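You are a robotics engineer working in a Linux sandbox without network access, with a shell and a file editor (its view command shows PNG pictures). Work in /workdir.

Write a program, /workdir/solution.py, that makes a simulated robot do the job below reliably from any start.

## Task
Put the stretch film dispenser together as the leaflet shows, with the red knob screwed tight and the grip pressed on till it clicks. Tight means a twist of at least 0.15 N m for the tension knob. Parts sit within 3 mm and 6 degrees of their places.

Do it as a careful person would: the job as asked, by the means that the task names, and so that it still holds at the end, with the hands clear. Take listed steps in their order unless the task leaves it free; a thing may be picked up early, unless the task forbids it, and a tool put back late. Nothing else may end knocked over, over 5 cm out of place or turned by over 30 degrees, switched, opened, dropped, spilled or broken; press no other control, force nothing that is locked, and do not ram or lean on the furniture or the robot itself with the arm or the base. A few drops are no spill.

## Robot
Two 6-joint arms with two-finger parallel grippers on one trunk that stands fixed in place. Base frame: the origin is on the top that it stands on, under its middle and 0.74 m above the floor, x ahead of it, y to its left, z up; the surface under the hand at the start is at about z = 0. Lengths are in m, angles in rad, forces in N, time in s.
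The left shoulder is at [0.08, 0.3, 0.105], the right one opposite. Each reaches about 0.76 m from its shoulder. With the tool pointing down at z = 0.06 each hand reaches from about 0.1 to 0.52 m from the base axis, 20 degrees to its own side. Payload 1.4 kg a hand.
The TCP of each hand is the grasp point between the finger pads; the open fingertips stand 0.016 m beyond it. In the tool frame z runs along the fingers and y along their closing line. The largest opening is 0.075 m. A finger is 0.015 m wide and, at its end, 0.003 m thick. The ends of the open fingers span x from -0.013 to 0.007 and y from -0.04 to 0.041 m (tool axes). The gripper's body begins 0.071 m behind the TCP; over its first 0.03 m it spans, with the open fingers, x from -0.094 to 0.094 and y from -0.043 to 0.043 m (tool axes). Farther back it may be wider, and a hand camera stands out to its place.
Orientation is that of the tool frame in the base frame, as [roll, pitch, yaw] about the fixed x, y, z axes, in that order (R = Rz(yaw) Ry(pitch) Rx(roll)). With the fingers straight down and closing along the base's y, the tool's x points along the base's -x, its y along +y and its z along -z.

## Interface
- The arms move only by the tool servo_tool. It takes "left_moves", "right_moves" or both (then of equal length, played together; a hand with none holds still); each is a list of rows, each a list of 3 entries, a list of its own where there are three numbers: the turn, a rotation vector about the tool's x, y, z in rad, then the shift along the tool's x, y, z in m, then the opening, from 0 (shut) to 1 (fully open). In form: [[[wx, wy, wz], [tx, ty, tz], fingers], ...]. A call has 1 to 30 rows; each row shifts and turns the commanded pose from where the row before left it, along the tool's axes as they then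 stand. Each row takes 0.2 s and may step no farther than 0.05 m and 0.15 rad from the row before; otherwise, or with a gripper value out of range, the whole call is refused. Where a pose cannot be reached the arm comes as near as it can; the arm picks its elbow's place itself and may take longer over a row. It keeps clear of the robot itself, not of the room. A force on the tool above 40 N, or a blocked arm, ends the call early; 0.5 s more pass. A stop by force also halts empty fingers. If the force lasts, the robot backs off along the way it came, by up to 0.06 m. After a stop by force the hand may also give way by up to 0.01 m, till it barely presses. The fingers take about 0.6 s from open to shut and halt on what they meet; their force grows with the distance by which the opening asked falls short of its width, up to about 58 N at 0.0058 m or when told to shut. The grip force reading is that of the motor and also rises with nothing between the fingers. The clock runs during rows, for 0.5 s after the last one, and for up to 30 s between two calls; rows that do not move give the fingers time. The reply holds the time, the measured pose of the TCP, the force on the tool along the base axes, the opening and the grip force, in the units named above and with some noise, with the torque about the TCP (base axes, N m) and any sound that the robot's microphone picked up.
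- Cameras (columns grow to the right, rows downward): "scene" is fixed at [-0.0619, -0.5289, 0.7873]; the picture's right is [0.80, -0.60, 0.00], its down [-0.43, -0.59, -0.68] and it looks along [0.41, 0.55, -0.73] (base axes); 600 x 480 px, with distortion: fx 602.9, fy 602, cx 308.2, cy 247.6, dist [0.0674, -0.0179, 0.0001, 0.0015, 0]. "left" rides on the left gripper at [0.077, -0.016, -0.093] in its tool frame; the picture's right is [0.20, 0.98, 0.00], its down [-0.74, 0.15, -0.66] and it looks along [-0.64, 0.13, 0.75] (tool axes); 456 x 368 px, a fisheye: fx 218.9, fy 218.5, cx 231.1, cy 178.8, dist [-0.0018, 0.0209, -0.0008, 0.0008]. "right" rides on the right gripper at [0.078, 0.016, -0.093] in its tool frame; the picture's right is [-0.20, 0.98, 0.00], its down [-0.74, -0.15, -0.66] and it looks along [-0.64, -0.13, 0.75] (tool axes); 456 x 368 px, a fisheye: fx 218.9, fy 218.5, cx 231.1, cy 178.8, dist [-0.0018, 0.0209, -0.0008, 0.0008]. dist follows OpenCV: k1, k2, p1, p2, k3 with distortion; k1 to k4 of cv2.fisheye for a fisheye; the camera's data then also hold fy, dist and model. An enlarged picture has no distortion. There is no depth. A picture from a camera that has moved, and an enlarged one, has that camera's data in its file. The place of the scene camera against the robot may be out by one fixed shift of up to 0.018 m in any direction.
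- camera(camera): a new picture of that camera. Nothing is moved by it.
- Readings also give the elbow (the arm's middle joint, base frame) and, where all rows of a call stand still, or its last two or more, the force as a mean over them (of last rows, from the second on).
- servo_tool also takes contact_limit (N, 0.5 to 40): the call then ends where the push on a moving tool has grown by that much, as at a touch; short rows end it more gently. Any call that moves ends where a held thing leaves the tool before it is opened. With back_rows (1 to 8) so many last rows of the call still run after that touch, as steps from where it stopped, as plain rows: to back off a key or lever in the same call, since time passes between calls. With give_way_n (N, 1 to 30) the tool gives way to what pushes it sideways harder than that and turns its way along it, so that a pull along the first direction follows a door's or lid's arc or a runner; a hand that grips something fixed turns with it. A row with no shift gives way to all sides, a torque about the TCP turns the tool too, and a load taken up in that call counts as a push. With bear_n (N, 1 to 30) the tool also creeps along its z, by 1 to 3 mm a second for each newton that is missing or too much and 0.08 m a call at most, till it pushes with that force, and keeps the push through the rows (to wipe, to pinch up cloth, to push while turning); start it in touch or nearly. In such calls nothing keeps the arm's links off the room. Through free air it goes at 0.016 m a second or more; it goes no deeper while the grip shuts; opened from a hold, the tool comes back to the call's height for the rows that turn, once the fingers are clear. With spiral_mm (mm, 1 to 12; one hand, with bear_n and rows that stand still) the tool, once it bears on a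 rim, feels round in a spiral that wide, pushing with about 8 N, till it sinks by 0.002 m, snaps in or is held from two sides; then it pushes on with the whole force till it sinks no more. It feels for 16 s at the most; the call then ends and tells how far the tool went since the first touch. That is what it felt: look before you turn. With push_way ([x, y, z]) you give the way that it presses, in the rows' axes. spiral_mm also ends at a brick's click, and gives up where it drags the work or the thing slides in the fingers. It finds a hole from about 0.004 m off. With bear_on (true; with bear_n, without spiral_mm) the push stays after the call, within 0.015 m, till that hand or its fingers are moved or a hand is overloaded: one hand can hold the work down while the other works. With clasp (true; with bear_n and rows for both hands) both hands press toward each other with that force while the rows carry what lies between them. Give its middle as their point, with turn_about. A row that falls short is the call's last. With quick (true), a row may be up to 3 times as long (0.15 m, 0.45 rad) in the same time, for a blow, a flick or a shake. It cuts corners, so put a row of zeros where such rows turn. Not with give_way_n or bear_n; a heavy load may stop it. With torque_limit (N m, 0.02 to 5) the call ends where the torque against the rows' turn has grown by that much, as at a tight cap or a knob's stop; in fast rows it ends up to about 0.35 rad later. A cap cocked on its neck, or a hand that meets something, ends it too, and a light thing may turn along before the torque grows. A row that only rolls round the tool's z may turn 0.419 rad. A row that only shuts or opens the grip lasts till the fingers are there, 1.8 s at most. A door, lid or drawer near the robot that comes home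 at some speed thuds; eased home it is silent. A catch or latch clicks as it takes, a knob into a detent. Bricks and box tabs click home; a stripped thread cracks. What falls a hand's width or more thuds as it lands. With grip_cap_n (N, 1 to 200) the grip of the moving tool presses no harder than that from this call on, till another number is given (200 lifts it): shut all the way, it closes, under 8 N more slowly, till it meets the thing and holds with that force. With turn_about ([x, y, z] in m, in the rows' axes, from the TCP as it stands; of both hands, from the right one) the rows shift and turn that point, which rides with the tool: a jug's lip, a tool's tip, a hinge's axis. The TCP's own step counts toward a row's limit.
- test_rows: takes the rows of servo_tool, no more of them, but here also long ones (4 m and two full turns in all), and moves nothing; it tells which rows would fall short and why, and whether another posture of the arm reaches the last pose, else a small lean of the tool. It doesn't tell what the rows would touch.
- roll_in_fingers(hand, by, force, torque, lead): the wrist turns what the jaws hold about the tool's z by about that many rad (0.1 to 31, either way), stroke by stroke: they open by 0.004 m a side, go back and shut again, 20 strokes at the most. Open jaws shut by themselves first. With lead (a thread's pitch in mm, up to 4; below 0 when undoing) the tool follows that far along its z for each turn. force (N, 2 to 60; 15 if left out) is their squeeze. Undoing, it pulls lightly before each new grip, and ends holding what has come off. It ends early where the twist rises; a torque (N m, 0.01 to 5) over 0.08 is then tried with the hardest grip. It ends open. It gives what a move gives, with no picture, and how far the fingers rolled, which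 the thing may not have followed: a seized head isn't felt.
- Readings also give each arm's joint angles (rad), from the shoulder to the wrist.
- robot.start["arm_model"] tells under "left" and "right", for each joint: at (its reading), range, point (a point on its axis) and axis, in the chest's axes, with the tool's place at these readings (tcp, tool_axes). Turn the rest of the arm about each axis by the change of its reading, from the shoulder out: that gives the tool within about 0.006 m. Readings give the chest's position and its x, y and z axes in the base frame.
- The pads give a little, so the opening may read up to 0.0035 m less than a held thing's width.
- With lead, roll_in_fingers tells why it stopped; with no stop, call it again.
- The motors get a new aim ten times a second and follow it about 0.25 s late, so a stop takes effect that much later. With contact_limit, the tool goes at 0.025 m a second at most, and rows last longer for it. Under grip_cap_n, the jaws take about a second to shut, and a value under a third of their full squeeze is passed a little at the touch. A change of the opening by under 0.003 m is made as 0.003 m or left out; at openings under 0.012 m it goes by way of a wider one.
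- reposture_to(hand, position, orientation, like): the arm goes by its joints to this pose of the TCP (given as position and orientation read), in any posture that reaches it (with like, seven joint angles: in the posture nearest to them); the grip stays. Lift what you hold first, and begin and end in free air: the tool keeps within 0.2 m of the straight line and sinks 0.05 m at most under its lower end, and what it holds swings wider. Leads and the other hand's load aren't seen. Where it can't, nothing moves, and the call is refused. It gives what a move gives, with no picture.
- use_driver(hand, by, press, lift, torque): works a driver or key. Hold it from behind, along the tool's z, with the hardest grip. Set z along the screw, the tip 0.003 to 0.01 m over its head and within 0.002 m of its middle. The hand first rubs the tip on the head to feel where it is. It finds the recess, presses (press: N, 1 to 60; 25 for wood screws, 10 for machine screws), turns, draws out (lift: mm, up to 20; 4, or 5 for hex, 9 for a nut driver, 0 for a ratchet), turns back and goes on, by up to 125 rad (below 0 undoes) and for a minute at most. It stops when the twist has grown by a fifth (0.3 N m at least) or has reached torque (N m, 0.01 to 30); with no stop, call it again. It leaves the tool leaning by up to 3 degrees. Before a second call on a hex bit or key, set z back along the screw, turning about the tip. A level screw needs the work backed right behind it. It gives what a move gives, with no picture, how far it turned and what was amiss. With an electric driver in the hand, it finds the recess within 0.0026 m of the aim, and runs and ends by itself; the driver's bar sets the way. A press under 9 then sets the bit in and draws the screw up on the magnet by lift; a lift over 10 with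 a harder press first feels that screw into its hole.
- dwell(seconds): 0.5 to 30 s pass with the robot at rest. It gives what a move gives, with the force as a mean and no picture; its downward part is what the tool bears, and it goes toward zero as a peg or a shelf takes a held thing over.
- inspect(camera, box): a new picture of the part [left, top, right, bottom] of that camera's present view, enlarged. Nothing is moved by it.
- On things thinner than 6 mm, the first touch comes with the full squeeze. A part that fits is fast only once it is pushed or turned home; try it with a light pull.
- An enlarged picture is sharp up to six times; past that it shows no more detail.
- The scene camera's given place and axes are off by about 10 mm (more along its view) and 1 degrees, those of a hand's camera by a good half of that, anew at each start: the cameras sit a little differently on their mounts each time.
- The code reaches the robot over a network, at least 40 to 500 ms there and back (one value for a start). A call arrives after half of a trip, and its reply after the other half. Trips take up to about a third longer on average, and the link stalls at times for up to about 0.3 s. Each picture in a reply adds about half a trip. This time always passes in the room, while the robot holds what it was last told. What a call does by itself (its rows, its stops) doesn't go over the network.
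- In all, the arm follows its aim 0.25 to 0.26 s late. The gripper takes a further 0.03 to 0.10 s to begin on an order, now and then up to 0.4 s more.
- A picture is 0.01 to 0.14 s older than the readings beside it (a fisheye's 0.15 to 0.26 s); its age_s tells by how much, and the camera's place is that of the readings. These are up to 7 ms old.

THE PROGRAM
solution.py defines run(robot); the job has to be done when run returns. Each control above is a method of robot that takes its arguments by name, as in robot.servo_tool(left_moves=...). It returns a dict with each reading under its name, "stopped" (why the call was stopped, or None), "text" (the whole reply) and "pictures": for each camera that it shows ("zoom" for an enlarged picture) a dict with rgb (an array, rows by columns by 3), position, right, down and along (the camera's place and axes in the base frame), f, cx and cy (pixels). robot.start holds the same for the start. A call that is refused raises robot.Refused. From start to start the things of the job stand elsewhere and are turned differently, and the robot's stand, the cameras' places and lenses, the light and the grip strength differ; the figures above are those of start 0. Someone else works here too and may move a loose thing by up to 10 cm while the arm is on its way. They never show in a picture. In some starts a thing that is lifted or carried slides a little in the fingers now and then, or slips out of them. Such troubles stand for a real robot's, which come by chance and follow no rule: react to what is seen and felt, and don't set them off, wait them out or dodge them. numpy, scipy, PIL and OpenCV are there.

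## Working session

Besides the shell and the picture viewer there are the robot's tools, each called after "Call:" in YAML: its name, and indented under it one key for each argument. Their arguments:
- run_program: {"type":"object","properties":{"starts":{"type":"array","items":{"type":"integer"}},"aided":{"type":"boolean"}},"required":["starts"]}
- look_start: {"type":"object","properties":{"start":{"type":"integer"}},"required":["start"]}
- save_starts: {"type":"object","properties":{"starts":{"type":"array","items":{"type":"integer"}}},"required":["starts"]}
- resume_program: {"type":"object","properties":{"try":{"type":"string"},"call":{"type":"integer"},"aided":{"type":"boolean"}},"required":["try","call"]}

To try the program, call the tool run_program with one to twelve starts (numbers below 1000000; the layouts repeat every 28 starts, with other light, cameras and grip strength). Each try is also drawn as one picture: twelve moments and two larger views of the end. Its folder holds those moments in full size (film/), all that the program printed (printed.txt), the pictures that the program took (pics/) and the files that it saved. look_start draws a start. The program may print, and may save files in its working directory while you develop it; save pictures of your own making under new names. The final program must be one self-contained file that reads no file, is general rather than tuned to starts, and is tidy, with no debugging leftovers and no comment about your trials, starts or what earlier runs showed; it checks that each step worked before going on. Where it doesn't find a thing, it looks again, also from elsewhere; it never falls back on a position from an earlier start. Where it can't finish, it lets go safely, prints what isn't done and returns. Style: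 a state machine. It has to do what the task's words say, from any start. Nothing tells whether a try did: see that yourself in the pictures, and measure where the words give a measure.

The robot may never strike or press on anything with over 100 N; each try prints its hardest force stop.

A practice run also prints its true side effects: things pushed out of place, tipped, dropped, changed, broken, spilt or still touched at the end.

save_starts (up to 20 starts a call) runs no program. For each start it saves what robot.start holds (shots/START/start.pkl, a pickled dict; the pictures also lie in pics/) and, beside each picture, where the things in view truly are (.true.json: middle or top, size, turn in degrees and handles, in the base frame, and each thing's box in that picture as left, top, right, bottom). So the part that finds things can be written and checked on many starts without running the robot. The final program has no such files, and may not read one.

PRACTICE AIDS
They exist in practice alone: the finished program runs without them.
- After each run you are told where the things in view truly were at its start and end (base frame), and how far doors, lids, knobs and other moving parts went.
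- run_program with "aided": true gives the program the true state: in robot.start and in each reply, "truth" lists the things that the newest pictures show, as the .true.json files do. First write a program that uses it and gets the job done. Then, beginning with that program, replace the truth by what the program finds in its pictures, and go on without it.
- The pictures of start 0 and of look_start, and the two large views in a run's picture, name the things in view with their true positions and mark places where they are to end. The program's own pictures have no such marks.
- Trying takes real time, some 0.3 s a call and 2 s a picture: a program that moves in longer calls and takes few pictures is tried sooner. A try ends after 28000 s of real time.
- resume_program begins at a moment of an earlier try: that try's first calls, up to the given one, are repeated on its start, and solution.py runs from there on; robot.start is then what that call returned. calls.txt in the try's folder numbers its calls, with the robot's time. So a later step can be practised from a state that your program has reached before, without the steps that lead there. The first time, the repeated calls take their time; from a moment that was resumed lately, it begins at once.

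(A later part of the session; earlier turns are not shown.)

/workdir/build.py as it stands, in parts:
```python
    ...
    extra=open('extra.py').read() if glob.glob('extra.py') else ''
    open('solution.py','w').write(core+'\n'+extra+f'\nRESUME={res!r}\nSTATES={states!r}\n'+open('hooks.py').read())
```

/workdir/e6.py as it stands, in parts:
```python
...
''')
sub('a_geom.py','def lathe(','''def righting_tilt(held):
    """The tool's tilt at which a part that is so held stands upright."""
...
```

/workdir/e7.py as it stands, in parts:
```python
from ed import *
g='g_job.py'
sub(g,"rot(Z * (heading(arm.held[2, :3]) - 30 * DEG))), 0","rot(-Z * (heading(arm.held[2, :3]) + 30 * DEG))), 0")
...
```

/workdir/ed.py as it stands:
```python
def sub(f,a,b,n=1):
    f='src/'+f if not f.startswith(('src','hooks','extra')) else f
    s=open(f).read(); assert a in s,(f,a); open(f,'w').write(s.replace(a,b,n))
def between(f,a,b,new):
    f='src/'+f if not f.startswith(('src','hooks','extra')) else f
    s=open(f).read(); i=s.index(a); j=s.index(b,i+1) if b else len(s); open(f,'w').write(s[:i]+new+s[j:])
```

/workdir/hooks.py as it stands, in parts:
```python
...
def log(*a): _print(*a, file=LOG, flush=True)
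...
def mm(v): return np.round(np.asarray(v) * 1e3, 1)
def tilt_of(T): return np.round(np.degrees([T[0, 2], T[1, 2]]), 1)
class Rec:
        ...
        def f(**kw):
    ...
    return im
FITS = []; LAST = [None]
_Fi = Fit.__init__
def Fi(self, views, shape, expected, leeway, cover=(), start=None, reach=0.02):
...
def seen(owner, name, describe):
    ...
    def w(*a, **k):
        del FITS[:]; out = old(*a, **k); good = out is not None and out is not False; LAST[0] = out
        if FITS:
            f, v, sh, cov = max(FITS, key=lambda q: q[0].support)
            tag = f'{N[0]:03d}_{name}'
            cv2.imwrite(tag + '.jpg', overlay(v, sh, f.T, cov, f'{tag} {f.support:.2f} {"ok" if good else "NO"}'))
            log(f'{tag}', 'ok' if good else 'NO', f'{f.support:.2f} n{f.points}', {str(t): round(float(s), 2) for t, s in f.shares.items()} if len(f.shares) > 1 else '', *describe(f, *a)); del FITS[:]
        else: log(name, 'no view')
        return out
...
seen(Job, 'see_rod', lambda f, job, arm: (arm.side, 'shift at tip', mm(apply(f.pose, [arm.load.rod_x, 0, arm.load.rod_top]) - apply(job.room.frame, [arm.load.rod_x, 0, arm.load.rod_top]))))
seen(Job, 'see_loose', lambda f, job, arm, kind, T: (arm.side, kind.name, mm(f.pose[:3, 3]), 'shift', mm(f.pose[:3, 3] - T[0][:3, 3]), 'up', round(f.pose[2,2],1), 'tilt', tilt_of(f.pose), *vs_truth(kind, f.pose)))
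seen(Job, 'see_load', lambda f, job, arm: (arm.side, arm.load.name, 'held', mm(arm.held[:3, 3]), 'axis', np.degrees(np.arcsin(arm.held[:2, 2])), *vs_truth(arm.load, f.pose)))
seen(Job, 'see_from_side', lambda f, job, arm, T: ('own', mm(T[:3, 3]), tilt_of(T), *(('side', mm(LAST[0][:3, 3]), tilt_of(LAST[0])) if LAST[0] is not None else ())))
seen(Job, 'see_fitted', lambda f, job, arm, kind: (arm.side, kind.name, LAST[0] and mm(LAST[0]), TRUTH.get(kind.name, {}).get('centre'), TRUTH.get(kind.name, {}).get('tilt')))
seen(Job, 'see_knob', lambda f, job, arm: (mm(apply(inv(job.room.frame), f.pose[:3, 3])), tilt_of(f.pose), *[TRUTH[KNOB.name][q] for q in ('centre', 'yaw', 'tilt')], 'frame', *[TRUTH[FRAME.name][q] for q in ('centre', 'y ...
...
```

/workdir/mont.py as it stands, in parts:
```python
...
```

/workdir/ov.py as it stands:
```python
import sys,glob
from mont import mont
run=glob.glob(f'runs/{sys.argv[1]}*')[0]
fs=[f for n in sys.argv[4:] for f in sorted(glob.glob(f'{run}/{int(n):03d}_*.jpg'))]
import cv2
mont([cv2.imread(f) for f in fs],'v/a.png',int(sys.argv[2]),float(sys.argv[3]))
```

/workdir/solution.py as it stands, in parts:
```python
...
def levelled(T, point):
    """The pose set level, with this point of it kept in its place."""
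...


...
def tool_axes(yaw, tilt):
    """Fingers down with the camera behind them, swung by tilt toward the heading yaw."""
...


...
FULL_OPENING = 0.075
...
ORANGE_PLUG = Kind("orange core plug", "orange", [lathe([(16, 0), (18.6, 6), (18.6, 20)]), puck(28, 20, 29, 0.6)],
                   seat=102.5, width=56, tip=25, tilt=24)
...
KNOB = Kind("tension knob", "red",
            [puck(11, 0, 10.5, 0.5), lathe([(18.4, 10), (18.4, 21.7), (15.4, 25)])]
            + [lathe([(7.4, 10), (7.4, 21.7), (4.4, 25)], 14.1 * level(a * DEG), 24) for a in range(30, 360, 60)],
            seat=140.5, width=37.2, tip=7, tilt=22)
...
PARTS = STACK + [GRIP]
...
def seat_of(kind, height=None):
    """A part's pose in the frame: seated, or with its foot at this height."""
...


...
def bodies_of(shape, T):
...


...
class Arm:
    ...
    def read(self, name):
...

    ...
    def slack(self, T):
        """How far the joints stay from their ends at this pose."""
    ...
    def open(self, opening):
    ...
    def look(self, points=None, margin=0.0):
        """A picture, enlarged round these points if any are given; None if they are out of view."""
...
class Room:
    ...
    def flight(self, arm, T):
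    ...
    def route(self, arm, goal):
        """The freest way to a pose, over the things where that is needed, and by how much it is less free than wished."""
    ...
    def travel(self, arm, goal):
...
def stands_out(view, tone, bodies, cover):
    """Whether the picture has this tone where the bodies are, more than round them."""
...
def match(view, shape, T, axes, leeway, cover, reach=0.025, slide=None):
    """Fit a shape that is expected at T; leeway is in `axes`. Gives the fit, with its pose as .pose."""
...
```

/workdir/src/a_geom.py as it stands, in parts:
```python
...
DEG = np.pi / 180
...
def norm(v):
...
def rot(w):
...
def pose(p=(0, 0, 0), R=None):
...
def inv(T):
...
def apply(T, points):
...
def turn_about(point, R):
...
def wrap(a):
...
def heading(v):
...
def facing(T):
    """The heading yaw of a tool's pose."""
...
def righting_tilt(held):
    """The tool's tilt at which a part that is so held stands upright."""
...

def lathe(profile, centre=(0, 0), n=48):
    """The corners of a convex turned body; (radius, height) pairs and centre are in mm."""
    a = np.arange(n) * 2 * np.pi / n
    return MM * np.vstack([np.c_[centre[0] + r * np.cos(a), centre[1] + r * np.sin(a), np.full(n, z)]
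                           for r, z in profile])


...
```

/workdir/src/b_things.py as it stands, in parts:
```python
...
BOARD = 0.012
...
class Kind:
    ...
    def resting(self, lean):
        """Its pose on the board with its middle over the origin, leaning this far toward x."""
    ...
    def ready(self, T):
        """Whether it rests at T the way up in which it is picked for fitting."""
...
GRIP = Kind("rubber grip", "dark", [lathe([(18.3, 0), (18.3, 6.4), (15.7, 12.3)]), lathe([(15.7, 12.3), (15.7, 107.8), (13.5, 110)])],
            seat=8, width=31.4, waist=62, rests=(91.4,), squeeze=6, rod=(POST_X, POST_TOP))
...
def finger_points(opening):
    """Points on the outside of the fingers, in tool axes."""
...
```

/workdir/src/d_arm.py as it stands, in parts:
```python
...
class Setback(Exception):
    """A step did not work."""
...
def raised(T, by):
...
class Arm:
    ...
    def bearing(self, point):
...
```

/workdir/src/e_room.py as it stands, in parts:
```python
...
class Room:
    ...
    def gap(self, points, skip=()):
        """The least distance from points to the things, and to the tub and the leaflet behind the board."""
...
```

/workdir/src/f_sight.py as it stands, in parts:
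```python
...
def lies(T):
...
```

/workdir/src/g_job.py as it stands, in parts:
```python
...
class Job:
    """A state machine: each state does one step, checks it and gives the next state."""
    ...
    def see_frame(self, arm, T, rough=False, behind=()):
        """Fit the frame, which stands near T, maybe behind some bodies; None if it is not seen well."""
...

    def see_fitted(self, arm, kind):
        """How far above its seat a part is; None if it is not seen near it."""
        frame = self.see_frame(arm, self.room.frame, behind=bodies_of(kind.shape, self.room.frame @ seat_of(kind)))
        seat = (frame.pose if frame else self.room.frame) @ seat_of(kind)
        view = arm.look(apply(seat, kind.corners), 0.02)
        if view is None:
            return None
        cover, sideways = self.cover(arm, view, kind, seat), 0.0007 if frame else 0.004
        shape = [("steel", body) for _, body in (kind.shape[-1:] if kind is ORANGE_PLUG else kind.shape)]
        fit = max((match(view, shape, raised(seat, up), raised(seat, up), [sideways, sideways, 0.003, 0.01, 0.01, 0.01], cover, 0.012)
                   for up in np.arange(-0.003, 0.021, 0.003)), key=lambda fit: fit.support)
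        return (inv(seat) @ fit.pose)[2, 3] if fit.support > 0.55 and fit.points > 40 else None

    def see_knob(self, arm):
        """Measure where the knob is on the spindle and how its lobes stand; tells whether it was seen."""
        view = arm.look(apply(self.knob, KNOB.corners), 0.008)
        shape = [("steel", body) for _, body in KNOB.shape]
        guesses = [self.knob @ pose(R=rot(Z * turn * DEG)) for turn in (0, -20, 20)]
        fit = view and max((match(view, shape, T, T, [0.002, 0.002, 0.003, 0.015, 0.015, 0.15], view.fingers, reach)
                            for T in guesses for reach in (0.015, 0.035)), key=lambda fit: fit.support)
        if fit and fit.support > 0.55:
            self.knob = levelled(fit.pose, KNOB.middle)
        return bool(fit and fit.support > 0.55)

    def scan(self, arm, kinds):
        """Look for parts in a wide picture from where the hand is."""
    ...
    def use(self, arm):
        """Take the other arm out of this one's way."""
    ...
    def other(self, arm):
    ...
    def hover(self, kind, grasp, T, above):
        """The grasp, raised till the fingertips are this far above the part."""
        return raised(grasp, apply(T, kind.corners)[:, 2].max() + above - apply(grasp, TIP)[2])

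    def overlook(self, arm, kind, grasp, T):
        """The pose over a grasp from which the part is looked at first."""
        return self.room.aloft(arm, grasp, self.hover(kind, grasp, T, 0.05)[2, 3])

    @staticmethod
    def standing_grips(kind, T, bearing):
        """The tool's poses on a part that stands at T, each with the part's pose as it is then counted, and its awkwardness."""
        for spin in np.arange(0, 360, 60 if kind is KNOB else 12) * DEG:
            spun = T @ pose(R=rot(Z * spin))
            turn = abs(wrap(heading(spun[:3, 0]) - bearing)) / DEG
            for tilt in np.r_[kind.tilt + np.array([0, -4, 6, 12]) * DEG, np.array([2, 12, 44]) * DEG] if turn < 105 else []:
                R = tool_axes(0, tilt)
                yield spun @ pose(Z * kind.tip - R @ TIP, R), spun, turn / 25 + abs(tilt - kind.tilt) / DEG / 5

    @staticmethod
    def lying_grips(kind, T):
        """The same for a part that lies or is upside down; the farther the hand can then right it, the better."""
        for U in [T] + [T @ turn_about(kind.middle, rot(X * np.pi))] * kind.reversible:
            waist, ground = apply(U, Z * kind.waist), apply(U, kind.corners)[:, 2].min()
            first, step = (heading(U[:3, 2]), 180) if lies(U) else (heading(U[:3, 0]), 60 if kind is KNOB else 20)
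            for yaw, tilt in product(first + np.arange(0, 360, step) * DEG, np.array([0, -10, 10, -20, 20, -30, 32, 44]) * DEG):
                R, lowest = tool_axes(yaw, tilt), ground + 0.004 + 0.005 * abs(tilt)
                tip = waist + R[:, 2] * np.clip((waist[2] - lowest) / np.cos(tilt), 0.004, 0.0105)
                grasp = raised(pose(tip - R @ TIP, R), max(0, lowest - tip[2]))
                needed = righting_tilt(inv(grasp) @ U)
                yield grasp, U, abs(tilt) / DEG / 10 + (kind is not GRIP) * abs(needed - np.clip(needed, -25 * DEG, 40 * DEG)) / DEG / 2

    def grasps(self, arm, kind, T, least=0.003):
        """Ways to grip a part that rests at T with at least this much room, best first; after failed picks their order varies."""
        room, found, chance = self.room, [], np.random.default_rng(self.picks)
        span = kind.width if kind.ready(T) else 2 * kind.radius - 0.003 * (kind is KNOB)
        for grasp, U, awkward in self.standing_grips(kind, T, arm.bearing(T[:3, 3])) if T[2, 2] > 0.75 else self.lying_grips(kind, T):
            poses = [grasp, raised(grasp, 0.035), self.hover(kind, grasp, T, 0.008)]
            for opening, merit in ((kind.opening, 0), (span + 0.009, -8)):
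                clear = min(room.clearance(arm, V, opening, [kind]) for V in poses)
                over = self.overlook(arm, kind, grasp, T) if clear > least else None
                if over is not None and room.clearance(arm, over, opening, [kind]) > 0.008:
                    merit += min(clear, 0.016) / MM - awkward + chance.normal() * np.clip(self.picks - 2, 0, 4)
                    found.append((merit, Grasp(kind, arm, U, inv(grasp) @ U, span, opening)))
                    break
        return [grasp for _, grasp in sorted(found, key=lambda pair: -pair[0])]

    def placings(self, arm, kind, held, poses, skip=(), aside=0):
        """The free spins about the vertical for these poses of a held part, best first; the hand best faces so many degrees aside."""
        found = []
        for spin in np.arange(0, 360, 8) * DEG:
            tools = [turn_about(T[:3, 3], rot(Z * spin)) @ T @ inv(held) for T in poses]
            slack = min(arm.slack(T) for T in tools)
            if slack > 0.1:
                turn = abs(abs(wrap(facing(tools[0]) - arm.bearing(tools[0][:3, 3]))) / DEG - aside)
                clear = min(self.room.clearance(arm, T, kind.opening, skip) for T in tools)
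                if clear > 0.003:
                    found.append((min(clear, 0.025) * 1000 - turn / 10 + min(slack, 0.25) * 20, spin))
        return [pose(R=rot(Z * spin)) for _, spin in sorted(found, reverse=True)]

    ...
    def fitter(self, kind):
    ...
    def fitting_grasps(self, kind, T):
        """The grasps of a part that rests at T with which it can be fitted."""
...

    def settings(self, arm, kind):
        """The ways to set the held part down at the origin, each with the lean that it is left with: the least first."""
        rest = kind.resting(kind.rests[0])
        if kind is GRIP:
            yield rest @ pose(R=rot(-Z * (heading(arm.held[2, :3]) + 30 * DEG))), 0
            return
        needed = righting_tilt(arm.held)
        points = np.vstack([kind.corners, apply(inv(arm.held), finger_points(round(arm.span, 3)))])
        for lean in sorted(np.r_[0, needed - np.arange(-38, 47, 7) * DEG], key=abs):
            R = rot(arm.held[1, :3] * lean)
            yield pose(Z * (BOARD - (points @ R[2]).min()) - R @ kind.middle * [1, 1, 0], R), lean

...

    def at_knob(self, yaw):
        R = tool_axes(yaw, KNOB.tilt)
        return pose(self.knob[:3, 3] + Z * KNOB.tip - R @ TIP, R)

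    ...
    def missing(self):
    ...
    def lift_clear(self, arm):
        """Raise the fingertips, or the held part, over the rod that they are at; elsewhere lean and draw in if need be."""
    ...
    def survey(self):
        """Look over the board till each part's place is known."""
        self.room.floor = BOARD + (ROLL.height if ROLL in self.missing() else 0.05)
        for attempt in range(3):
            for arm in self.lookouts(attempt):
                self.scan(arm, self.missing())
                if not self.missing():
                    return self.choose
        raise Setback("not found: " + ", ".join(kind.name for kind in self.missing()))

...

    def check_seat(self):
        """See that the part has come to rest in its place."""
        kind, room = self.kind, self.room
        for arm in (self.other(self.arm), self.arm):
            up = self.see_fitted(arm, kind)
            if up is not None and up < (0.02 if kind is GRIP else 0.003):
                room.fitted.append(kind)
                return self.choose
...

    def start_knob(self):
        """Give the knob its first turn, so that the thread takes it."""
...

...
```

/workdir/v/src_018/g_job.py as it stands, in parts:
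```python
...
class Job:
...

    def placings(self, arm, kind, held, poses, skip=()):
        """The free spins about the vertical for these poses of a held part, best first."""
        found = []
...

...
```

```bash
cd /workdir && cat > e8.py <<'EOF'
from ed import *
g='g_job.py'
between(g,'    def settings','    def at_knob','''    @staticmethod
    def settings(arm, kind):
        """The ways to set the held part down at the origin, the most upright first; each with the pose that it then drops into."""
        if kind is GRIP:
            rest = kind.resting(kind.rests[0])
            yield rest @ pose(R=rot(-Z * (heading(arm.held[2, :3]) + 30 * DEG))), rest
            return
        points = np.vstack([kind.corners, apply(inv(arm.held), finger_points(round(arm.span, 3)))])
        for lean in sorted(np.r_[0, righting_tilt(arm.held) - np.arange(-38, 47, 7) * DEG], key=abs):
            R = rot(arm.held[1, :3] * lean)
            T = pose(Z * (BOARD - (points @ R[2]).min()) - R @ kind.middle * [1, 1, 0], R)
            if apply(T, kind.corners)[:, 2].min() < BOARD + 0.02:
                yield T, pose(R=rot(Z * heading(R[:, 2]))) @ kind.resting(min(kind.rests, key=lambda rest: abs(rest - abs(lean))))

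    def promising(self, arm, kind, T):
        """Whether a part that rests at T can be fitted from there, or else be righted a good deal further."""
        if kind.ready(T):
            return any(self.fitting_grasps(kind, T))
        return any(lean_left(grasp.held) <= max(0.1, np.arccos(T[2, 2]) - 0.9) for grasp in self.grasps(arm, kind, T)[:1])

    def plan_relay(self, arm, kind):
        """A promising pose on the board for the held part."""
        room = self.room
        sides = (-1, 1) if arm is self.left and kind is not GRIP else (-1,)
        spots = [room.frame[:3, 3] * [1, 1, 0] + [x, side * y, 0]
                 for x, y, side in product(np.arange(-0.06, 0.1, 0.03), np.arange(0.26, 0.1, -0.03), sides)]
        spots.sort(key=lambda p: 0.1 * norm(p - self.fitter(kind).base) - min(room.gap(p[None] + Z * 0.017), 0.085))
        for (setting, rest), spot in product(self.settings(arm, kind), spots):
            T = pose(spot) @ setting
            for spin in self.placings(arm, kind, arm.held, [T, raised(T, 0.04)])[:None if lies(rest) else 1]:
                spun = turn_about(T[:3, 3], spin[:3, :3])
                ends = [spun @ pose(spot, rot(Z * more * DEG)) @ rest for more in (0, -20, 20)]
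                if room.gap(apply(ends[0], kind.corners)) > 0.008 and all(self.promising(arm, kind, U) for U in ends):
                    return spun @ T
        raise Setback(f"there is no room to set the {kind.name} down")

''')
sub(g,'''skip=(), aside=0):
        """The free spins about the vertical for these poses of a held part, best first; the hand best faces so many degrees aside."""''','''skip=()):
        """The free spins about the vertical for these poses of a held part, best first."""''')
sub(g,"turn = abs(abs(wrap(facing(tools[0]) - arm.bearing(tools[0][:3, 3]))) / DEG - aside)","turn = abs(wrap(facing(tools[0]) - arm.bearing(tools[0][:3, 3]))) / DEG")
sub(g,'''                needed = righting_tilt(inv(grasp) @ U)
                yield grasp, U, abs(tilt) / DEG / 10 + (kind is not GRIP) * abs(needed - np.clip(needed, -25 * DEG, 40 * DEG)) / DEG / 2''',
'''                yield grasp, U, abs(tilt) / DEG / 10 + (kind is not GRIP) * lean_left(inv(grasp) @ U) / DEG / 2''')
sub('a_geom.py','def lathe(','''def lean_left(held):
    """How far a part that is so held still leans when the hand, close to the board, has righted it all it can."""
    tilt = righting_tilt(held)
    return abs(tilt - np.clip(tilt, -28 * DEG, 40 * DEG))


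def lathe(''')
EOF
python3 e8.py; (timeout 550 python3 t22.py 1 24 > v/o1.txt 2>&1 &) ; timeout 550 python3 t22.py 2 24 > v/o2.txt 2>&1; sleep 15; cat v/o1.txt v/o2.txt | head -50
```

```text
9 black  180 at [ 12.  184.3] h153: blaL29 t-30>46 =104 blaL20 t-20>46 =55 DONE 5s
5 orange 180 at [  75.  -154.9] h-166: oraR24 t-30>46 =104 oraR46 t-20>39 =0 DONE 8s
16 tensio 53 at [  74.1 -212.3] h146: tenR51 t-20>33 =0 DONE 1s
18 stretc 90 at [ 37.3 165.9] h58: thrR22 t24>24 =0 strL15 t44>-46 =0 DONE 5s
4 tensio 53 at [ 132.9 -263.5] h-139: tenR8 t32>-21 =0 DONE 1s
19 orange 180 at [  24.9 -252. ] h-176: oraR26 t-30>46 =104 oraR50 t-20>39 =0 DONE 5s
18 black  180 at [ 44.1 226.4] h-76: blaL35 t-30>46 =104 blaL23 t-20>46 =55 DONE 5s
10 brake  90 at [107.    6.8] h174: braL-5 t32>-38 =20 DONE 4s
6 black  180 at [ 67.1 117.5] h-28: blaL12 t44>-38 =98 blaL16 t-20>46 =55 DONE 7s
19 orange 180 at [  32.2 -236.2] h76: oraR26 t-30>46 =104 oraR51 t-20>39 =0 DONE 5s
17 tensio 180 at [  71.7 -196.2] h95: tenR26 t-30>46 =104 tenR19 t-20>46 =24 DONE 4s
11 stretc 90 at [88.6 83.8] h123: thrR4 t36>36 =0 strL20 t44>-46 =0 DONE 5s
8 tensio 180 at [ 43.  -98.2] h136: tenR15 t44>-38 =98 tenR32 t-30>46 =14 DONE 10s
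10 orange 59 at [ -31.6 -226.7] h-98: oraR54 t32>-27 =0 DONE 4s
8 black  180 at [127.9  94.6] h102: blaL23 t44>-38 =98 blaL15 t-20>46 =55 DONE 7s
7 brake  90 at [-12.3  81.5] h-111: braL6 t0>46 =44 DONE 6s
7 black  180 at [123.  260.2] h45: blaL22 t-30>46 =104 blaL45 t-20>46 =55 DONE 6s
19 orange 180 at [  45.9 -258.6] h112: oraR26 t-30>46 =104 oraR32 t-20>39 =0 DONE 9s
2 tensio 90 at [  33.7 -384. ] h130: tenR6 t32>-38 =20 DONE 1s
17 stretc 90 at [ 92.8 126.1] h76: strL18 t-20>46 =24 DONE 7s
12 tensio 90 at [13.1 78.3] h-141: tenL5 t-10>-38 =62 tenR10 t44>-9 =0 DONE 1s
18 orange 59 at [  45.2 -184.7] h161: oraR50 t-20>39 =0 DONE 3s
16 black  121 at [-23.2 240.9] h-143: blaL19 t44>-38 =39 DONE 3s
7 brake  90 at [-0.4 87.9] h12: braR8 t44>-38 =8 DONE 3s
16 black  121 at [-16.8 231.2] h125: blaL27 t-30>46 =45 DONE 4s
11 orange 180 at [ 131.  -331.6] h170: oraR13 t44>-38 =98 oraR22 t-20>39 =0 DONE 3s
11 tensio 180 at [  44.9 -254.7] h-146: tenR26 t-30>46 =104 tenR32 t-30>46 =14 DONE 4s
9 stretc 90 at [ 68.1 183.7] h180: thrR20 t24>24 =0 strL27 t44>-46 =0 DONE 5s
17 tensio 53 at [   2.9 -202.5] h139: tenR51 t-20>33 =0 DONE 1s
13 orange 180 at [ -48.6 -128.1] h-22: oraR23 t-30>46 =104 oraR28 t-20>39 =0 DONE 12s
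19 black  180 at [ 60.  100.3] h75: blaL5 t10>-38 =132 blaL37 t-30>46 =45 DONE 6s
15 brake  90 at [ 57.6 105.1] h165: strL23 t30>30 =0 braL21 t-10>46 =34 DONE 10s
2 black  180 at [-55.  239.3] h-7: blaL35 t-30>46 =104 blaL25 t-20>46 =55 DONE 4s
16 orange 180 at [  71.6 -405.4] h147: oraR15 t44>-38 =98 oraR20 t-20>39 =0 DONE 4s
16 tensio 180 at [ 121.2 -194.5] h-158: tenR23 t-30>46 =104 tenR32 t-30>46 =14 DONE 5s
2 stretc 90 at [ 50.2 165.2] h168: strL27 t44>-46 =0 DONE 3s
14 tensio 90 at [ 53.7 -78.9] h-129: tenR3 t44>-46 =0 DONE 1s
16 orange 180 at [  59.7 -360.7] h-134: oraR18 t32>-38 =110 oraR28 t-20>39 =0 DONE 4s
7 black  121 at [116.1 276.3] h-155: blaL10 t32>-38 =51 DONE 2s
13 brake  90 at [  72.6 -178. ] h97: braR21 t44>-38 =8 DONE 3s
4 black  121 at [ 44.3 105.9] h55: blaL10 t-0>46 =75 blaL56 t-20>46 =55 DONE 6s
3 orange 180 at [ 132.9 -194.8] h-42: oraR15 t-30>46 =104 oraR51 t-20>39 =0 DONE 6s
16 tensio 53 at [ 77.8 -90.3] h5: tenR9 t10>46 =17 DONE 4s
13 stretc 90 at [118.1 129.1] h86: strL21 t32>-58 =0 DONE 3s
15 tensio 90 at [  53.8 -373.8] h176: tenR21 t44>-46 =0 DONE 1s
1 orange 59 at [ 107.8 -139.6] h171: oraR26 t32>-27 =0 DONE 3s
17 black  121 at [ 99.2 249.4] h-144: strL29 t30>30 =0 blaL13 t20>-38 =63 DONE 4s
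3 brake  90 at [ 12.8 149.2] h-144: braR13 t44>-38 =8 DONE 3s
```

```bash
cd /workdir && cat > e9.py <<'EOF'
from ed import *
g='g_job.py'
between(g,'    def see_fitted','    def see_knob','''    def see_fitted(self, arm, kind, doubtful=False):
        """Tells whether a part has come down its rod, and notes it then; if that is doubtful, its tone has to show there too."""
        frame = self.see_frame(arm, self.room.frame, behind=bodies_of(kind.shape, self.room.frame @ seat_of(kind)))
        seat = (frame.pose if frame else self.room.frame) @ seat_of(kind)
        view = arm.look(apply(seat, kind.corners), 0.02)
        if view is None:
            return False
        cover, sideways = self.cover(arm, view, kind, seat), 0.0007 if frame else 0.004
        shape = [("steel", body) for _, body in (kind.shape[-1:] if kind is ORANGE_PLUG else kind.shape)]
        fit = max((match(view, shape, raised(seat, up), raised(seat, up), [sideways, sideways, 0.003, 0.01, 0.01, 0.01], cover, 0.012)
                   for up in np.arange(-0.003, 0.021, 0.003)), key=lambda fit: fit.support)
        up = (inv(seat) @ fit.pose)[2, 3]
        seated = fit.support > 0.55 and fit.points > 40 and -0.006 < up < (0.02 if kind in (KNOB, GRIP) else 0.003)
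        if not seated or (doubtful and not stands_out(view, kind.tone, bodies_of(shape, inv(view.camera) @ fit.pose), cover, 0.1)):
            return False
        self.room.fitted.append(kind)
        if kind is KNOB:
            self.knob = levelled(fit.pose, KNOB.middle)
        return True

''')
between(g,'    def check_seat','    def start_knob','''    def check_seat(self):
        """See that the part has come to rest in its place."""
        if not any(self.see_fitted(arm, self.kind) for arm in (self.other(self.arm), self.arm)):
            raise Setback(f"the {self.kind.name} is not seen in its place")
        return self.choose

''')
sub(g,'''                self.scan(arm, self.missing())
                if not self.missing():''','''                self.scan(arm, self.missing())
                if self.kind in self.missing():
                    self.see_fitted(arm, self.kind, doubtful=True)
                if not self.missing():''')
sub(g,'"""Look over the board till each part\'s place is known."""','"""Look over the board till each part\'s place is known; one that left the hand may also be on its rod."""')
sub('hooks.py',"seen(Job, 'see_fitted', lambda f, job, arm, kind: (arm.side, kind.name, LAST[0] and mm(LAST[0]), ","seen(Job, 'see_fitted', lambda f, job, arm, kind, *a: (arm.side, kind.name, mm(f.pose[2, 3] - BOARD - kind.seat), ")
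sub('hooks.py',"            f, v, sh, cov = max(FITS, key=lambda q: q[0].support)\n","            f, v, sh, cov = max(FITS, key=lambda q: q[0].support + (q[0] is CHOSEN[0]))\n")
sub('hooks.py',"FITS = []; LAST = [None]\n","""FITS = []; LAST = [None]; CHOSEN = [None]; MR = open('mr.pkl', 'wb')
_mr = match_resting
def match_resting(view, kind, poses, cover, thorough):
    CHOSEN[0] = out = _mr(view, kind, poses, cover, thorough)
    pickle.dump(dict(n=N[0], camera=view.camera, kind=kind.name, poses=poses, cover=[b.astype(np.float32) for b in cover], thorough=thorough, truth=TRUTH.get(kind.name), out=out and (out.support, out.pose)), MR); MR.flush()
    return out
""")
sub('hooks.py',"'up', round(f.pose[2,2],1), 'tilt', tilt_of(f.pose), *vs","'lean', round(np.degrees(np.arccos(np.clip(f.pose[2,2],-1,1)))), 'h', round(np.degrees(heading(f.pose[:3,2]))), *vs")
EOF
python3 e9.py; cat > extra.py <<'EOF'
_thread = Job.thread; DROPPED = set()
def thread(self):
    arm, kind, room = self.arm, self.kind, self.room
    if kind in DROPPED: return _thread(self)
    DROPPED.add(kind); rng = np.random.default_rng(int(abs(room.frame[0, 3]) * 1e7) + PARTS.index(kind))
    self.use(arm); here = arm.tool
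    for k in range(300):
        p = here[:3, 3] + [rng.uniform(-.03, .06), rng.uniform(-.05, .05), 0]; p[2] = rng.uniform(.09, .17); p[0] = np.clip(p[0], .27, .42)
        extra = rng.uniform(45, 105) if kind not in (GRIP,) else rng.uniform(0, 50)
        T = pose(p, tool_axes(arm.bearing(p) + rng.uniform(-1.5, 1.5), np.arcsin(-here[2, 0]) + extra * DEG))
        if arm.slack(T) > .12 and room.flight(arm, T) > .025 and room.route(arm, T)[1] <= 0: break
    else: return _thread(self)
    room.travel(arm, T); log('   DROP', kind.name, mm(p), 'extra', round(extra)); arm.open(FULL_OPENING); self.setbacks -= 1 * (self.setbacks > 0)
    raise Setback('forced drop')
Job.thread = thread
def grip_knob(self):
    self.tight = True; self.lift_clear(self.left); return self.choose
Job.grip_knob = grip_knob
EOF
python3 build.py && python3 -c "import ast;ast.parse(open('solution.py').read())"
```

```text
(no output)
```

Call:
run_program:
  starts: [28,33,45]
  aided: true

```text
start 28: the program ran to its end; ended at 1037 s after 647 calls; force stops 0; side effects: none; picture: runs/019_start28/film.png
truly, at the start (base frame, m): brake disc middle [0.428, 0.012, 0.017], turned 66.0 degrees; black core plug middle [0.325, 0.35, 0.026], turned -90.0 degrees; stretch film roll middle [0.42, 0.303, 0.062], turned 77.0 degrees; orange core plug middle [0.46, -0.35, 0.027], turned -67.0 degrees; thrust collar middle [0.298, 0.036, 0.017], turned -39.0 degrees; tension knob middle [0.411, -0.182, 0.025], turned -159.0 degrees; rubber grip middle [0.361, -0.325, 0.029], turned -114.0 degrees; dispenser frame middle [0.325, 0.115, 0.09], turned -180.0 degrees; orange t-shirt middle [0.597, -0.347, 0.04], its own corners (two of the hem, then the upper outer ends) [[0.553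, -0.354, 0.006], [0.598, -0.355, 0.005], [0.652, -0.425, 0.005], [0.584, -0.237, 0.005]], the middle of its top edge [0.644, -0.332, 0.006], 19% lying open; white clothes tub middle [0.599, -0.34, 0.038], turned -90.0 degrees; grey work board middle [0.325, 0.05, 0.009], turned -90.0 degrees; leaflet middle [0.599, 0.08, 0.133], turned -90.0 degrees; bundle of card pads middle [0.606, 0.57, 0.014], turned -87.0 degrees
truly, at the end (base frame, m): black core plug middle [0.368, 0.115, 0.042], turned -60.0 degrees; stretch film roll middle [0.368, 0.115, 0.085], turned -141.0 degrees; orange core plug middle [0.368, 0.115, 0.129], turned 3.0 degrees; thrust collar middle [0.368, 0.115, 0.148], turned -129.0 degrees; tension knob middle [0.367, 0.115, 0.173], turned 77.0 degrees; rubber grip middle [0.269, 0.115, 0.075], turned -70.0 degrees; dispenser frame middle [0.325, 0.115, 0.09], turned 180.0 degrees; orange t-shirt middle [0.597, -0.347, 0.04], its own corners (two of the hem, then the upper outer ends) [[0.553, -0.354, 0.006], [0.598, -0.355, 0.005], [0.652, -0.425, 0.005], [0.584, -0.237, 0.005]], the middle of its top edge [0.644, -0.332, 0.006], 19% lying open; white clothes tub middle [0.599, -0.34, 0.038], turned -90.0 degrees; grey work board middle [0.325, 0.05, 0.009], turned -90.0 degrees; bundle of card pads middle [0.606, 0.57, 0.014], turned -87.0 degrees
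Setback: forced drop
Setback: forced drop
Setback: forced drop
Setback: the stretch film roll was not seen where it had been
Setback: the stretch film roll was not seen where it had been
Setback: the stretch film roll was not seen where it had been
Setback: the stretch film roll was not seen where it had been
Setback: forced drop
Setback: there is too little room round the thrust collar
Setback: forced drop
Setback: forced drop
Setback: forced drop
The dispenser is put together.

start 33: the program ran to its end; ended at 1105 s after 677 calls; force stops 0; side effects: none; picture: runs/019_start33/film.png
truly, at the start (base frame, m): brake disc middle [0.443, -0.049, 0.017], turned -60.0 degrees; black core plug middle [0.369, 0.392, 0.026], turned -171.0 degrees; stretch film roll middle [0.44, 0.288, 0.062], turned 167.0 degrees; orange core plug middle [0.421, -0.285, 0.027], turned -78.0 degrees; thrust collar middle [0.355, 0.018, 0.017], turned -39.0 degrees; tension knob middle [0.453, -0.206, 0.025], turned 154.0 degrees; rubber grip middle [0.3, -0.328, 0.029], turned -45.0 degrees; dispenser frame middle [0.325, 0.115, 0.09], turned -180.0 degrees; orange t-shirt middle [0.597, -0.347, 0.04], its own corners (two of the hem, then the upper outer ends) [[0.553, -0.354, 0.006], [0.598, -0.355, 0.005], [0.652, -0.425, 0.005], [0.584, -0.237, 0.005]], the middle of its top edge [0.644, -0.332, 0.006], 19% lying open; white clothes tub middle [0.599, -0.34, 0.038], turned -90.0 degrees; grey work board middle [0.325, 0.05, 0.009], turned -90.0 degrees; leaflet middle [0.599, 0.08, 0.133], turned -90.0 degrees; bundle of card pads middle [0.606, 0.57, 0.014], turned -87.0 degrees
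truly, at the end (base frame, m): black core plug middle [0.368, 0.116, 0.042], turned 103.0 degrees; stretch film roll middle [0.368, 0.116, 0.085], turned -43.0 degrees; orange core plug middle [0.368, 0.116, 0.129], turned -31.0 degrees; thrust collar middle [0.368, 0.116, 0.148], turned 45.0 degrees; tension knob middle [0.367, 0.115, 0.173], turned -34.0 degrees; rubber grip middle [0.269, 0.116, 0.075], turned 97.0 degrees; dispenser frame middle [0.325, 0.116, 0.09], turned 180.0 degrees; orange t-shirt middle [0.597, -0.347, 0.04], its own corners (two of the hem, then the upper outer ends) [[0.553, -0.354, 0.006], [0.598, -0.355, 0.005], [0.652, -0.425, 0.005], [0.584, -0.237, 0.005]], the middle of its top edge [0.644, -0.332, 0.006], 19% lying open; white clothes tub middle [0.599, -0.34, 0.038], turned -90.0 degrees; grey work board middle [0.325, 0.05, 0.009], turned -90.0 degrees; bundle of card pads middle [0.606, 0.57, 0.014], turned -87.0 degrees
Setback: forced drop
Setback: forced drop
Setback: forced drop
Setback: the stretch film roll was not seen where it had been
Setback: the stretch film roll was not seen where it had been
Setback: the stretch film roll was not seen where it had been
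Setback: the stretch film roll was not seen where it had been
Setback: the stretch film roll was not seen where it had been
Setback: the stretch film roll was not seen where it had been
Setback: the orange core plug is not in the hand
Setback: forced drop
Setback: forced drop
Setback: something is in the way of the right fingers
Setback: forced drop
The dispenser is put together.

start 45: the program ran to its end; ended at 1422 s after 834 calls; force stops 0; side effects: none; picture: runs/019_start45/film.png
truly, at the start (base frame, m): brake disc middle [0.46, 0.131, 0.017], turned 95.0 degrees; black core plug middle [0.415, 0.367, 0.026], turned -1.0 degrees; stretch film roll middle [0.437, 0.281, 0.062], turned -109.0 degrees; orange core plug middle [0.446, -0.349, 0.027], turned 79.0 degrees; thrust collar middle [0.463, -0.049, 0.017], turned 77.0 degrees; tension knob middle [0.372, -0.18, 0.025], turned 52.0 degrees; rubber grip middle [0.361, -0.335, 0.029], turned -151.0 degrees; dispenser frame middle [0.325, 0.115, 0.09], turned -180.0 degrees; orange t-shirt middle [0.597, -0.347, 0.04], its own corners (two of the hem, then the upper outer ends) [[0.553, -0.354, 0.006], [0.598, -0.355, 0.005], [0.652, -0.425, 0.005], [0.584, -0.237, 0.005]], the middle of its top edge [0.644, -0.332, 0.006], 19% lying open; white clothes tub middle [0.599, -0.34, 0.038], turned -90.0 degrees; grey work board middle [0.325, 0.05, 0.009], turned -90.0 degrees; leaflet middle [0.599, 0.08, 0.133], turned -90.0 degrees; bundle of card pads middle [0.606, 0.57, 0.014], turned -87.0 degrees
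truly, at the end (base frame, m): black core plug middle [0.367, 0.115, 0.042], turned 128.0 degrees; stretch film roll middle [0.367, 0.116, 0.085], turned 48.0 degrees; orange core plug middle [0.367, 0.115, 0.129], turned 157.0 degrees; thrust collar middle [0.367, 0.116, 0.148], turned 64.0 degrees; tension knob middle [0.367, 0.115, 0.173], turned 22.0 degrees; rubber grip middle [0.269, 0.115, 0.075], turned -134.0 degrees; orange t-shirt middle [0.597, -0.347, 0.04], its own corners (two of the hem, then the upper outer ends) [[0.553, -0.354, 0.006], [0.598, -0.355, 0.005], [0.652, -0.425, 0.005], [0.584, -0.237, 0.005]], the middle of its top edge [0.644, -0.332, 0.006], 19% lying open; dispenser frame middle [0.325, 0.115, 0.09], turned -180.0 degrees; white clothes tub middle [0.599, -0.34, 0.038], turned -90.0 degrees; grey work board middle [0.325, 0.05, 0.009], turned -90.0 degrees
Setback: forced drop
Setback: forced drop
Setback: a pose is out of reach
Setback: something is in the way of the right fingers
Setback: the black core plug is not in the hand
Setback: forced drop
Setback: the stretch film roll was not seen where it had been
Setback: the stretch film roll was not seen where it had been
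Setback: the stretch film roll was not seen where it had been
Setback: the stretch film roll was not seen where it had been
Setback: the stretch film roll was not seen where it had been
Setback: the stretch film roll was not seen where it had been
Setback: forced drop
Setback: the orange core plug is not in the hand
Setback: the thrust collar is not in the hand
Setback: the thrust collar is not in the hand
Setback: forced drop
Setback: forced drop
Setback: forced drop
The dispenser is put together.
```

```bash
cd /workdir; python3 sm.py 019 | cut -c1-1500; for r in 019_start28; do grep -nE "DROP|see_loose (ok|NO).*(roll)|!!|== (pick|relay|thread)" runs/$r/log.txt | sed -n '/roll/,$p' | cut -c1-190 | sed -E 's/ +/ /g' | head -50; done
```

```text
019_start28 S@38 bra@55 #67thud [forced drop] R S@67 bra@75 bla@113 #128thud [forced drop] R S@128 bla@132 str@171 [forced drop] R S@185 str@189 no:193_see_loose [the stretch film roll was not seen where it had been] R str@196 no:200_see_loose [the stretch film roll was not seen where it had been] R str@203 no:207_see_loose [the stretch film roll was not seen where it had been] R str@210 no:214_see_loose [the stretch film roll was not seen where it had been] R str@217 > no:235_see_loose S@236 str@250 ora@302 ora@305 no:308_see_loose > ora@324 [forced drop] R S@339 ora@348 ora@351 > ora@368 thr@404 [there is too little room round the thrust collar] R thr@407 #419thud [forced drop] R S@419 thr@427 ten@460 > ten@480 #495thud [forced drop] R S@495 ten@504 > ten@524 rub@559 rub@562 [forced drop] R S@575 rub@585 rub@588 w w P #642snap | strokes 0 END calls 647 cpu 120.76025448
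019_start33 S@38 bra@61 bra@63 bra@65 no:069_see_loose #78thud [forced drop] R S@78 bra@86 bla@124 #139thud [forced drop] R S@139 bla@143 str@180 > str@197 [forced drop] R S@211 str@214 no:218_see_loose [the stretch film roll was not seen where it had been] R str@221 no:225_see_loose [the stretch film roll was not seen where it had been] R str@228 no:232_see_loose [the stretch film roll was not seen where it had been] R str@235 no:239_see_loose [the stretch film roll was not seen where it had been] R str@242 no:246_see_loose [the stretch film roll was not seen where it had been] R str@249 no:253_see_loose [the stretch film roll was not seen where it had been] R str@256 > no:274_see_loose S@275 str@282 ora@333 > ora@354 STOP#366 [the orange core plug is not in the hand] R S@366 ora@373 thr@408 #420thud [forced drop] R S@420 thr@428 ten@461 > ten@480 #492thud [forced drop] R S@492 ten@502 [something is in the way of the right fingers] R ten@510 ten@512 > ten@528 rub@566 [forced drop] R S@580 rub@590 rub@593 no:613_see_frame no:614_see_rod w w w w AGAIN no:633_see_frame no:634_see_rod w w w w w w P #672snap | strokes 0 END calls 677 cpu 164.93072852
019_start45 S@41 bra@59 #70thud [forced drop] R S@71 bra@74 bra@78 bla@116 [forced drop] R S@129 bla@132 no:135_see_loose > bla@151 [a pose is out of reach] R > bla@171 bla@176 bla@180 bla@183 > bla@200 [something is in the way of the right fingers] R bla@210 > STOP#225 [the black core plug is not in the hand] R S@225 bla@239 > bla@258 str@298 [forced drop] R S@313 str@316 no:320_see_loose [the stretch film roll was not seen where it had been] R str@323 no:327_see_loose [the stretch film roll was not seen where it had been] R str@330 no:334_see_loose [the stretch film roll was not seen where it had been] R str@337 no:341_see_loose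 [the stretch film roll was not seen where it had been] R str@344 no:348_see_loose [the stretch film roll was not seen where it had been] R str@351 no:355_see_loose [the stretch film roll was not seen where it had been] R str@358 > no:377_see_loose S@378 str@385 ora@438 > ora@456 #468thud [forced drop] R S@468 ora@476 > STOP#489 [the orange core plug is not in the hand] R S@489 ora@497 thr@532 thr@537 thr@541 STOP#551 [the thrust collar is not in the hand] R S@552 thr@560 STOP#570 [the thrust collar is not in the hand] R S@570 thr@577 thr@579 thr@581 thr@583 #596thud [forced drop] R S@596 thr@604 ten@635 > ten@655 #668thud [forced drop] R S@668 ten@677 > ten@696 w rub@731 rub@734 #745thud [forced drop] R S@745 rub@757 rub@760 > rub@776 P #829snap | strokes 0 END calls 834 cpu 189.70875936
60:042_see_loose ok 1.00 n191 left stretch film roll [416.9 309.4 9. ] shift [ 8.4 -0.2 -3. ] lean 1 h -57 err [-2.7 5.9 -3. ] ttilt 0
74:== pick brake disc left call 55 cpu 18
89:== thread brake disc left call 65 cpu 20
91: DROP brake disc [420. -11.9 159.5] extra 54
93:!! Setback: forced drop
104:== pick brake disc left call 75 cpu 22
123:== thread brake disc left call 87 cpu 24
167:== pick black core plug left call 113 cpu 26
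171:117_see_loose ok 0.84 n136 left stretch film roll [414.8 308.6 10.5] shift [-2.1 -0.8 1.4] lean 1 h -75 err [-5.1 5.2 -1.5] ttilt 0
187:== thread black core plug left call 126 cpu 28
189: DROP black core plug [305.2 365.1 168.7] extra 47
191:!! Setback: forced drop
199:== pick black core plug left call 132 cpu 29
202:135_see_loose ok 0.76 n169 left stretch film roll [415.3 306.6 8.8] shift [ 0.4 -2. -1.7] lean 1 h -162 err [-5.3 3.5 -3.2] ttilt 0
218:== thread black core plug left call 144 cpu 30
264:== pick stretch film roll left call 171 cpu 33
267:174_see_loose ok 0.98 n248 left stretch film roll [417.5 310.5 10. ] shift [2.2 3.9 1.2] lean 1 h -138 err [-3.1 7. -2. ] ttilt 0
270:176_see_loose ok 0.97 n215 left stretch film roll [416.4 310.1 9.8] shift [-1. -0.4 -0.2] lean 1 h -132 err [-4. 6.6 -2.3] ttilt 0
283:== thread stretch film roll left call 183 cpu 34
285: DROP stretch film roll [373.8 260.1 130.7] extra 52
287:!! Setback: forced drop
293:189_see_loose ok 0.99 n210 left stretch film roll [408.8 231.9 35.9] shift [-3.1 -0.6 -4.2] lean 89 h 133 err [-2.4 6.3 -3.6] ttilt 90
295:== pick stretch film roll left call 189 cpu 35
297:191_see_loose ok 0.94 n218 left stretch film roll [407.6 228.1 39. ] shift [-1.2 -3.8 3. ] lean 90 h 133 err [-3.6 2.5 -1.1] ttilt 90
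300:193_see_loose NO 0.87 n205 left stretch film roll [406.5 226.8 39.2] shift [-1.1 -1.2 0.3] lean 91 h 133 err [-4.5 1.4 -1.5] ttilt 90
303:196_see_loose ok 0.94 n214 left stretch film roll [407.6 229.3 39.4] shift [ 0.5 0.5 -0.7] lean 90 h 133 err [-3.8 3.5 -0.7] ttilt 90
304:!! Setback: the stretch film roll was not seen where it had been
307:== pick stretch film roll left call 196 cpu 36
309:198_see_loose ok 0.97 n218 left stretch film roll [407.4 228. 38.9] shift [-0.2 -1.3 -0.4] lean 90 h 133 err [-3.9 2.4 -1. ] ttilt 90
312:200_see_loose NO 0.87 n200 left stretch film roll [406.8 226.7 39.2] shift [-0.6 -1.3 0.3] lean 91 h 133 err [-4.3 1.3 -1.5] ttilt 90
315:203_see_loose ok 0.94 n216 left stretch film roll [407.6 227.9 39. ] shift [-0.7 1.2 -1.1] lean 90 h 133 err [-3.7 2.3 -1. ] ttilt 90
316:!! Setback: the stretch film roll was not seen where it had been
319:== pick stretch film roll left call 203 cpu 37
321:205_see_loose ok 0.96 n217 left stretch film roll [407.3 228.3 39.2] shift [-0.3 0.4 0.2] lean 90 h 133 err [-3.9 2.7 -0.8] ttilt 90
324:207_see_loose NO 0.88 n210 left stretch film roll [406.7 227.6 39.3] shift [-0.7 -0.7 0.1] lean 91 h 133 err [-4.5 2.1 -1.4] ttilt 90
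327:210_see_loose ok 0.94 n215 left stretch film roll [407.3 228. 39. ] shift [-2.5 0.4 -1.1] lean 90 h 133 err [-4. 2.4 -1. ] ttilt 90
328:!! Setback: the stretch film roll was not seen where it had been
331:== pick stretch film roll left call 210 cpu 39
333:212_see_loose ok 0.98 n220 left stretch film roll [407.3 228.8 38.9] shift [ 0. 0.8 -0.1] lean 90 h 133 err [-4. 3.2 -1.1] ttilt 90
336:214_see_loose NO 0.87 n201 left stretch film roll [406.6 227.5 39.2] shift [-0.7 -1.3 0.3] lean 91 h 133 err [-4.5 2. -1.5] ttilt 90
339:217_see_loose ok 0.94 n216 left stretch film roll [407.8 228.9 39.1] shift [-0.9 0.4 -1. ] lean 90 h 133 err [-3.5 3.2 -1. ] ttilt 90
340:!! Setback: the stretch film roll was not seen where it had been
343:== pick stretch film roll left call 217 cpu 40
345:219_see_loose ok 0.96 n218 left stretch film roll [407.2 227.8 39.2] shift [-0.6 -1.1 0.1] lean 90 h 133 err [-4. 2.2 -0.9] ttilt 90
348:221_see_loose ok 0.88 n208 left stretch film roll [406.8 226.6 39. ] shift [-0.5 -1.3 -0.2] lean 91 h 133 err [-4.3 1.2 -1.7] ttilt 90
361:== relay stretch film roll left call 228 cpu 40
371:235_see_loose NO 1.00 n219 left stretch film roll [264.3 284.7 7. ] shift [ 1.2 -1.1 -5. ] lean 0 h 11 err [-10.6 4.8 -5. ] ttilt 0
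385:250_see_loose ok 0.93 n181 right stretch film roll [266.7 281.4 8.2] shift [ 6.1 18.4 -31.9] lean 1 h 43 err [-7.9 1.8 -3.8] ttilt 0
387:== pick stretch film roll right call 250 cpu 46
390:253_see_loose ok 0.78 n182 left stretch film roll [271.8 280.6 6.9] shift [ 5.1 -0.8 -1.3] lean 1 h 137 err [-3.8 1.2 -5.1] ttilt 0
```

```bash
cd /workdir && python3 ov.py 019_start28 4 0.7 191 193 221 235 250 308 348 504
```

```text
(no output)
```

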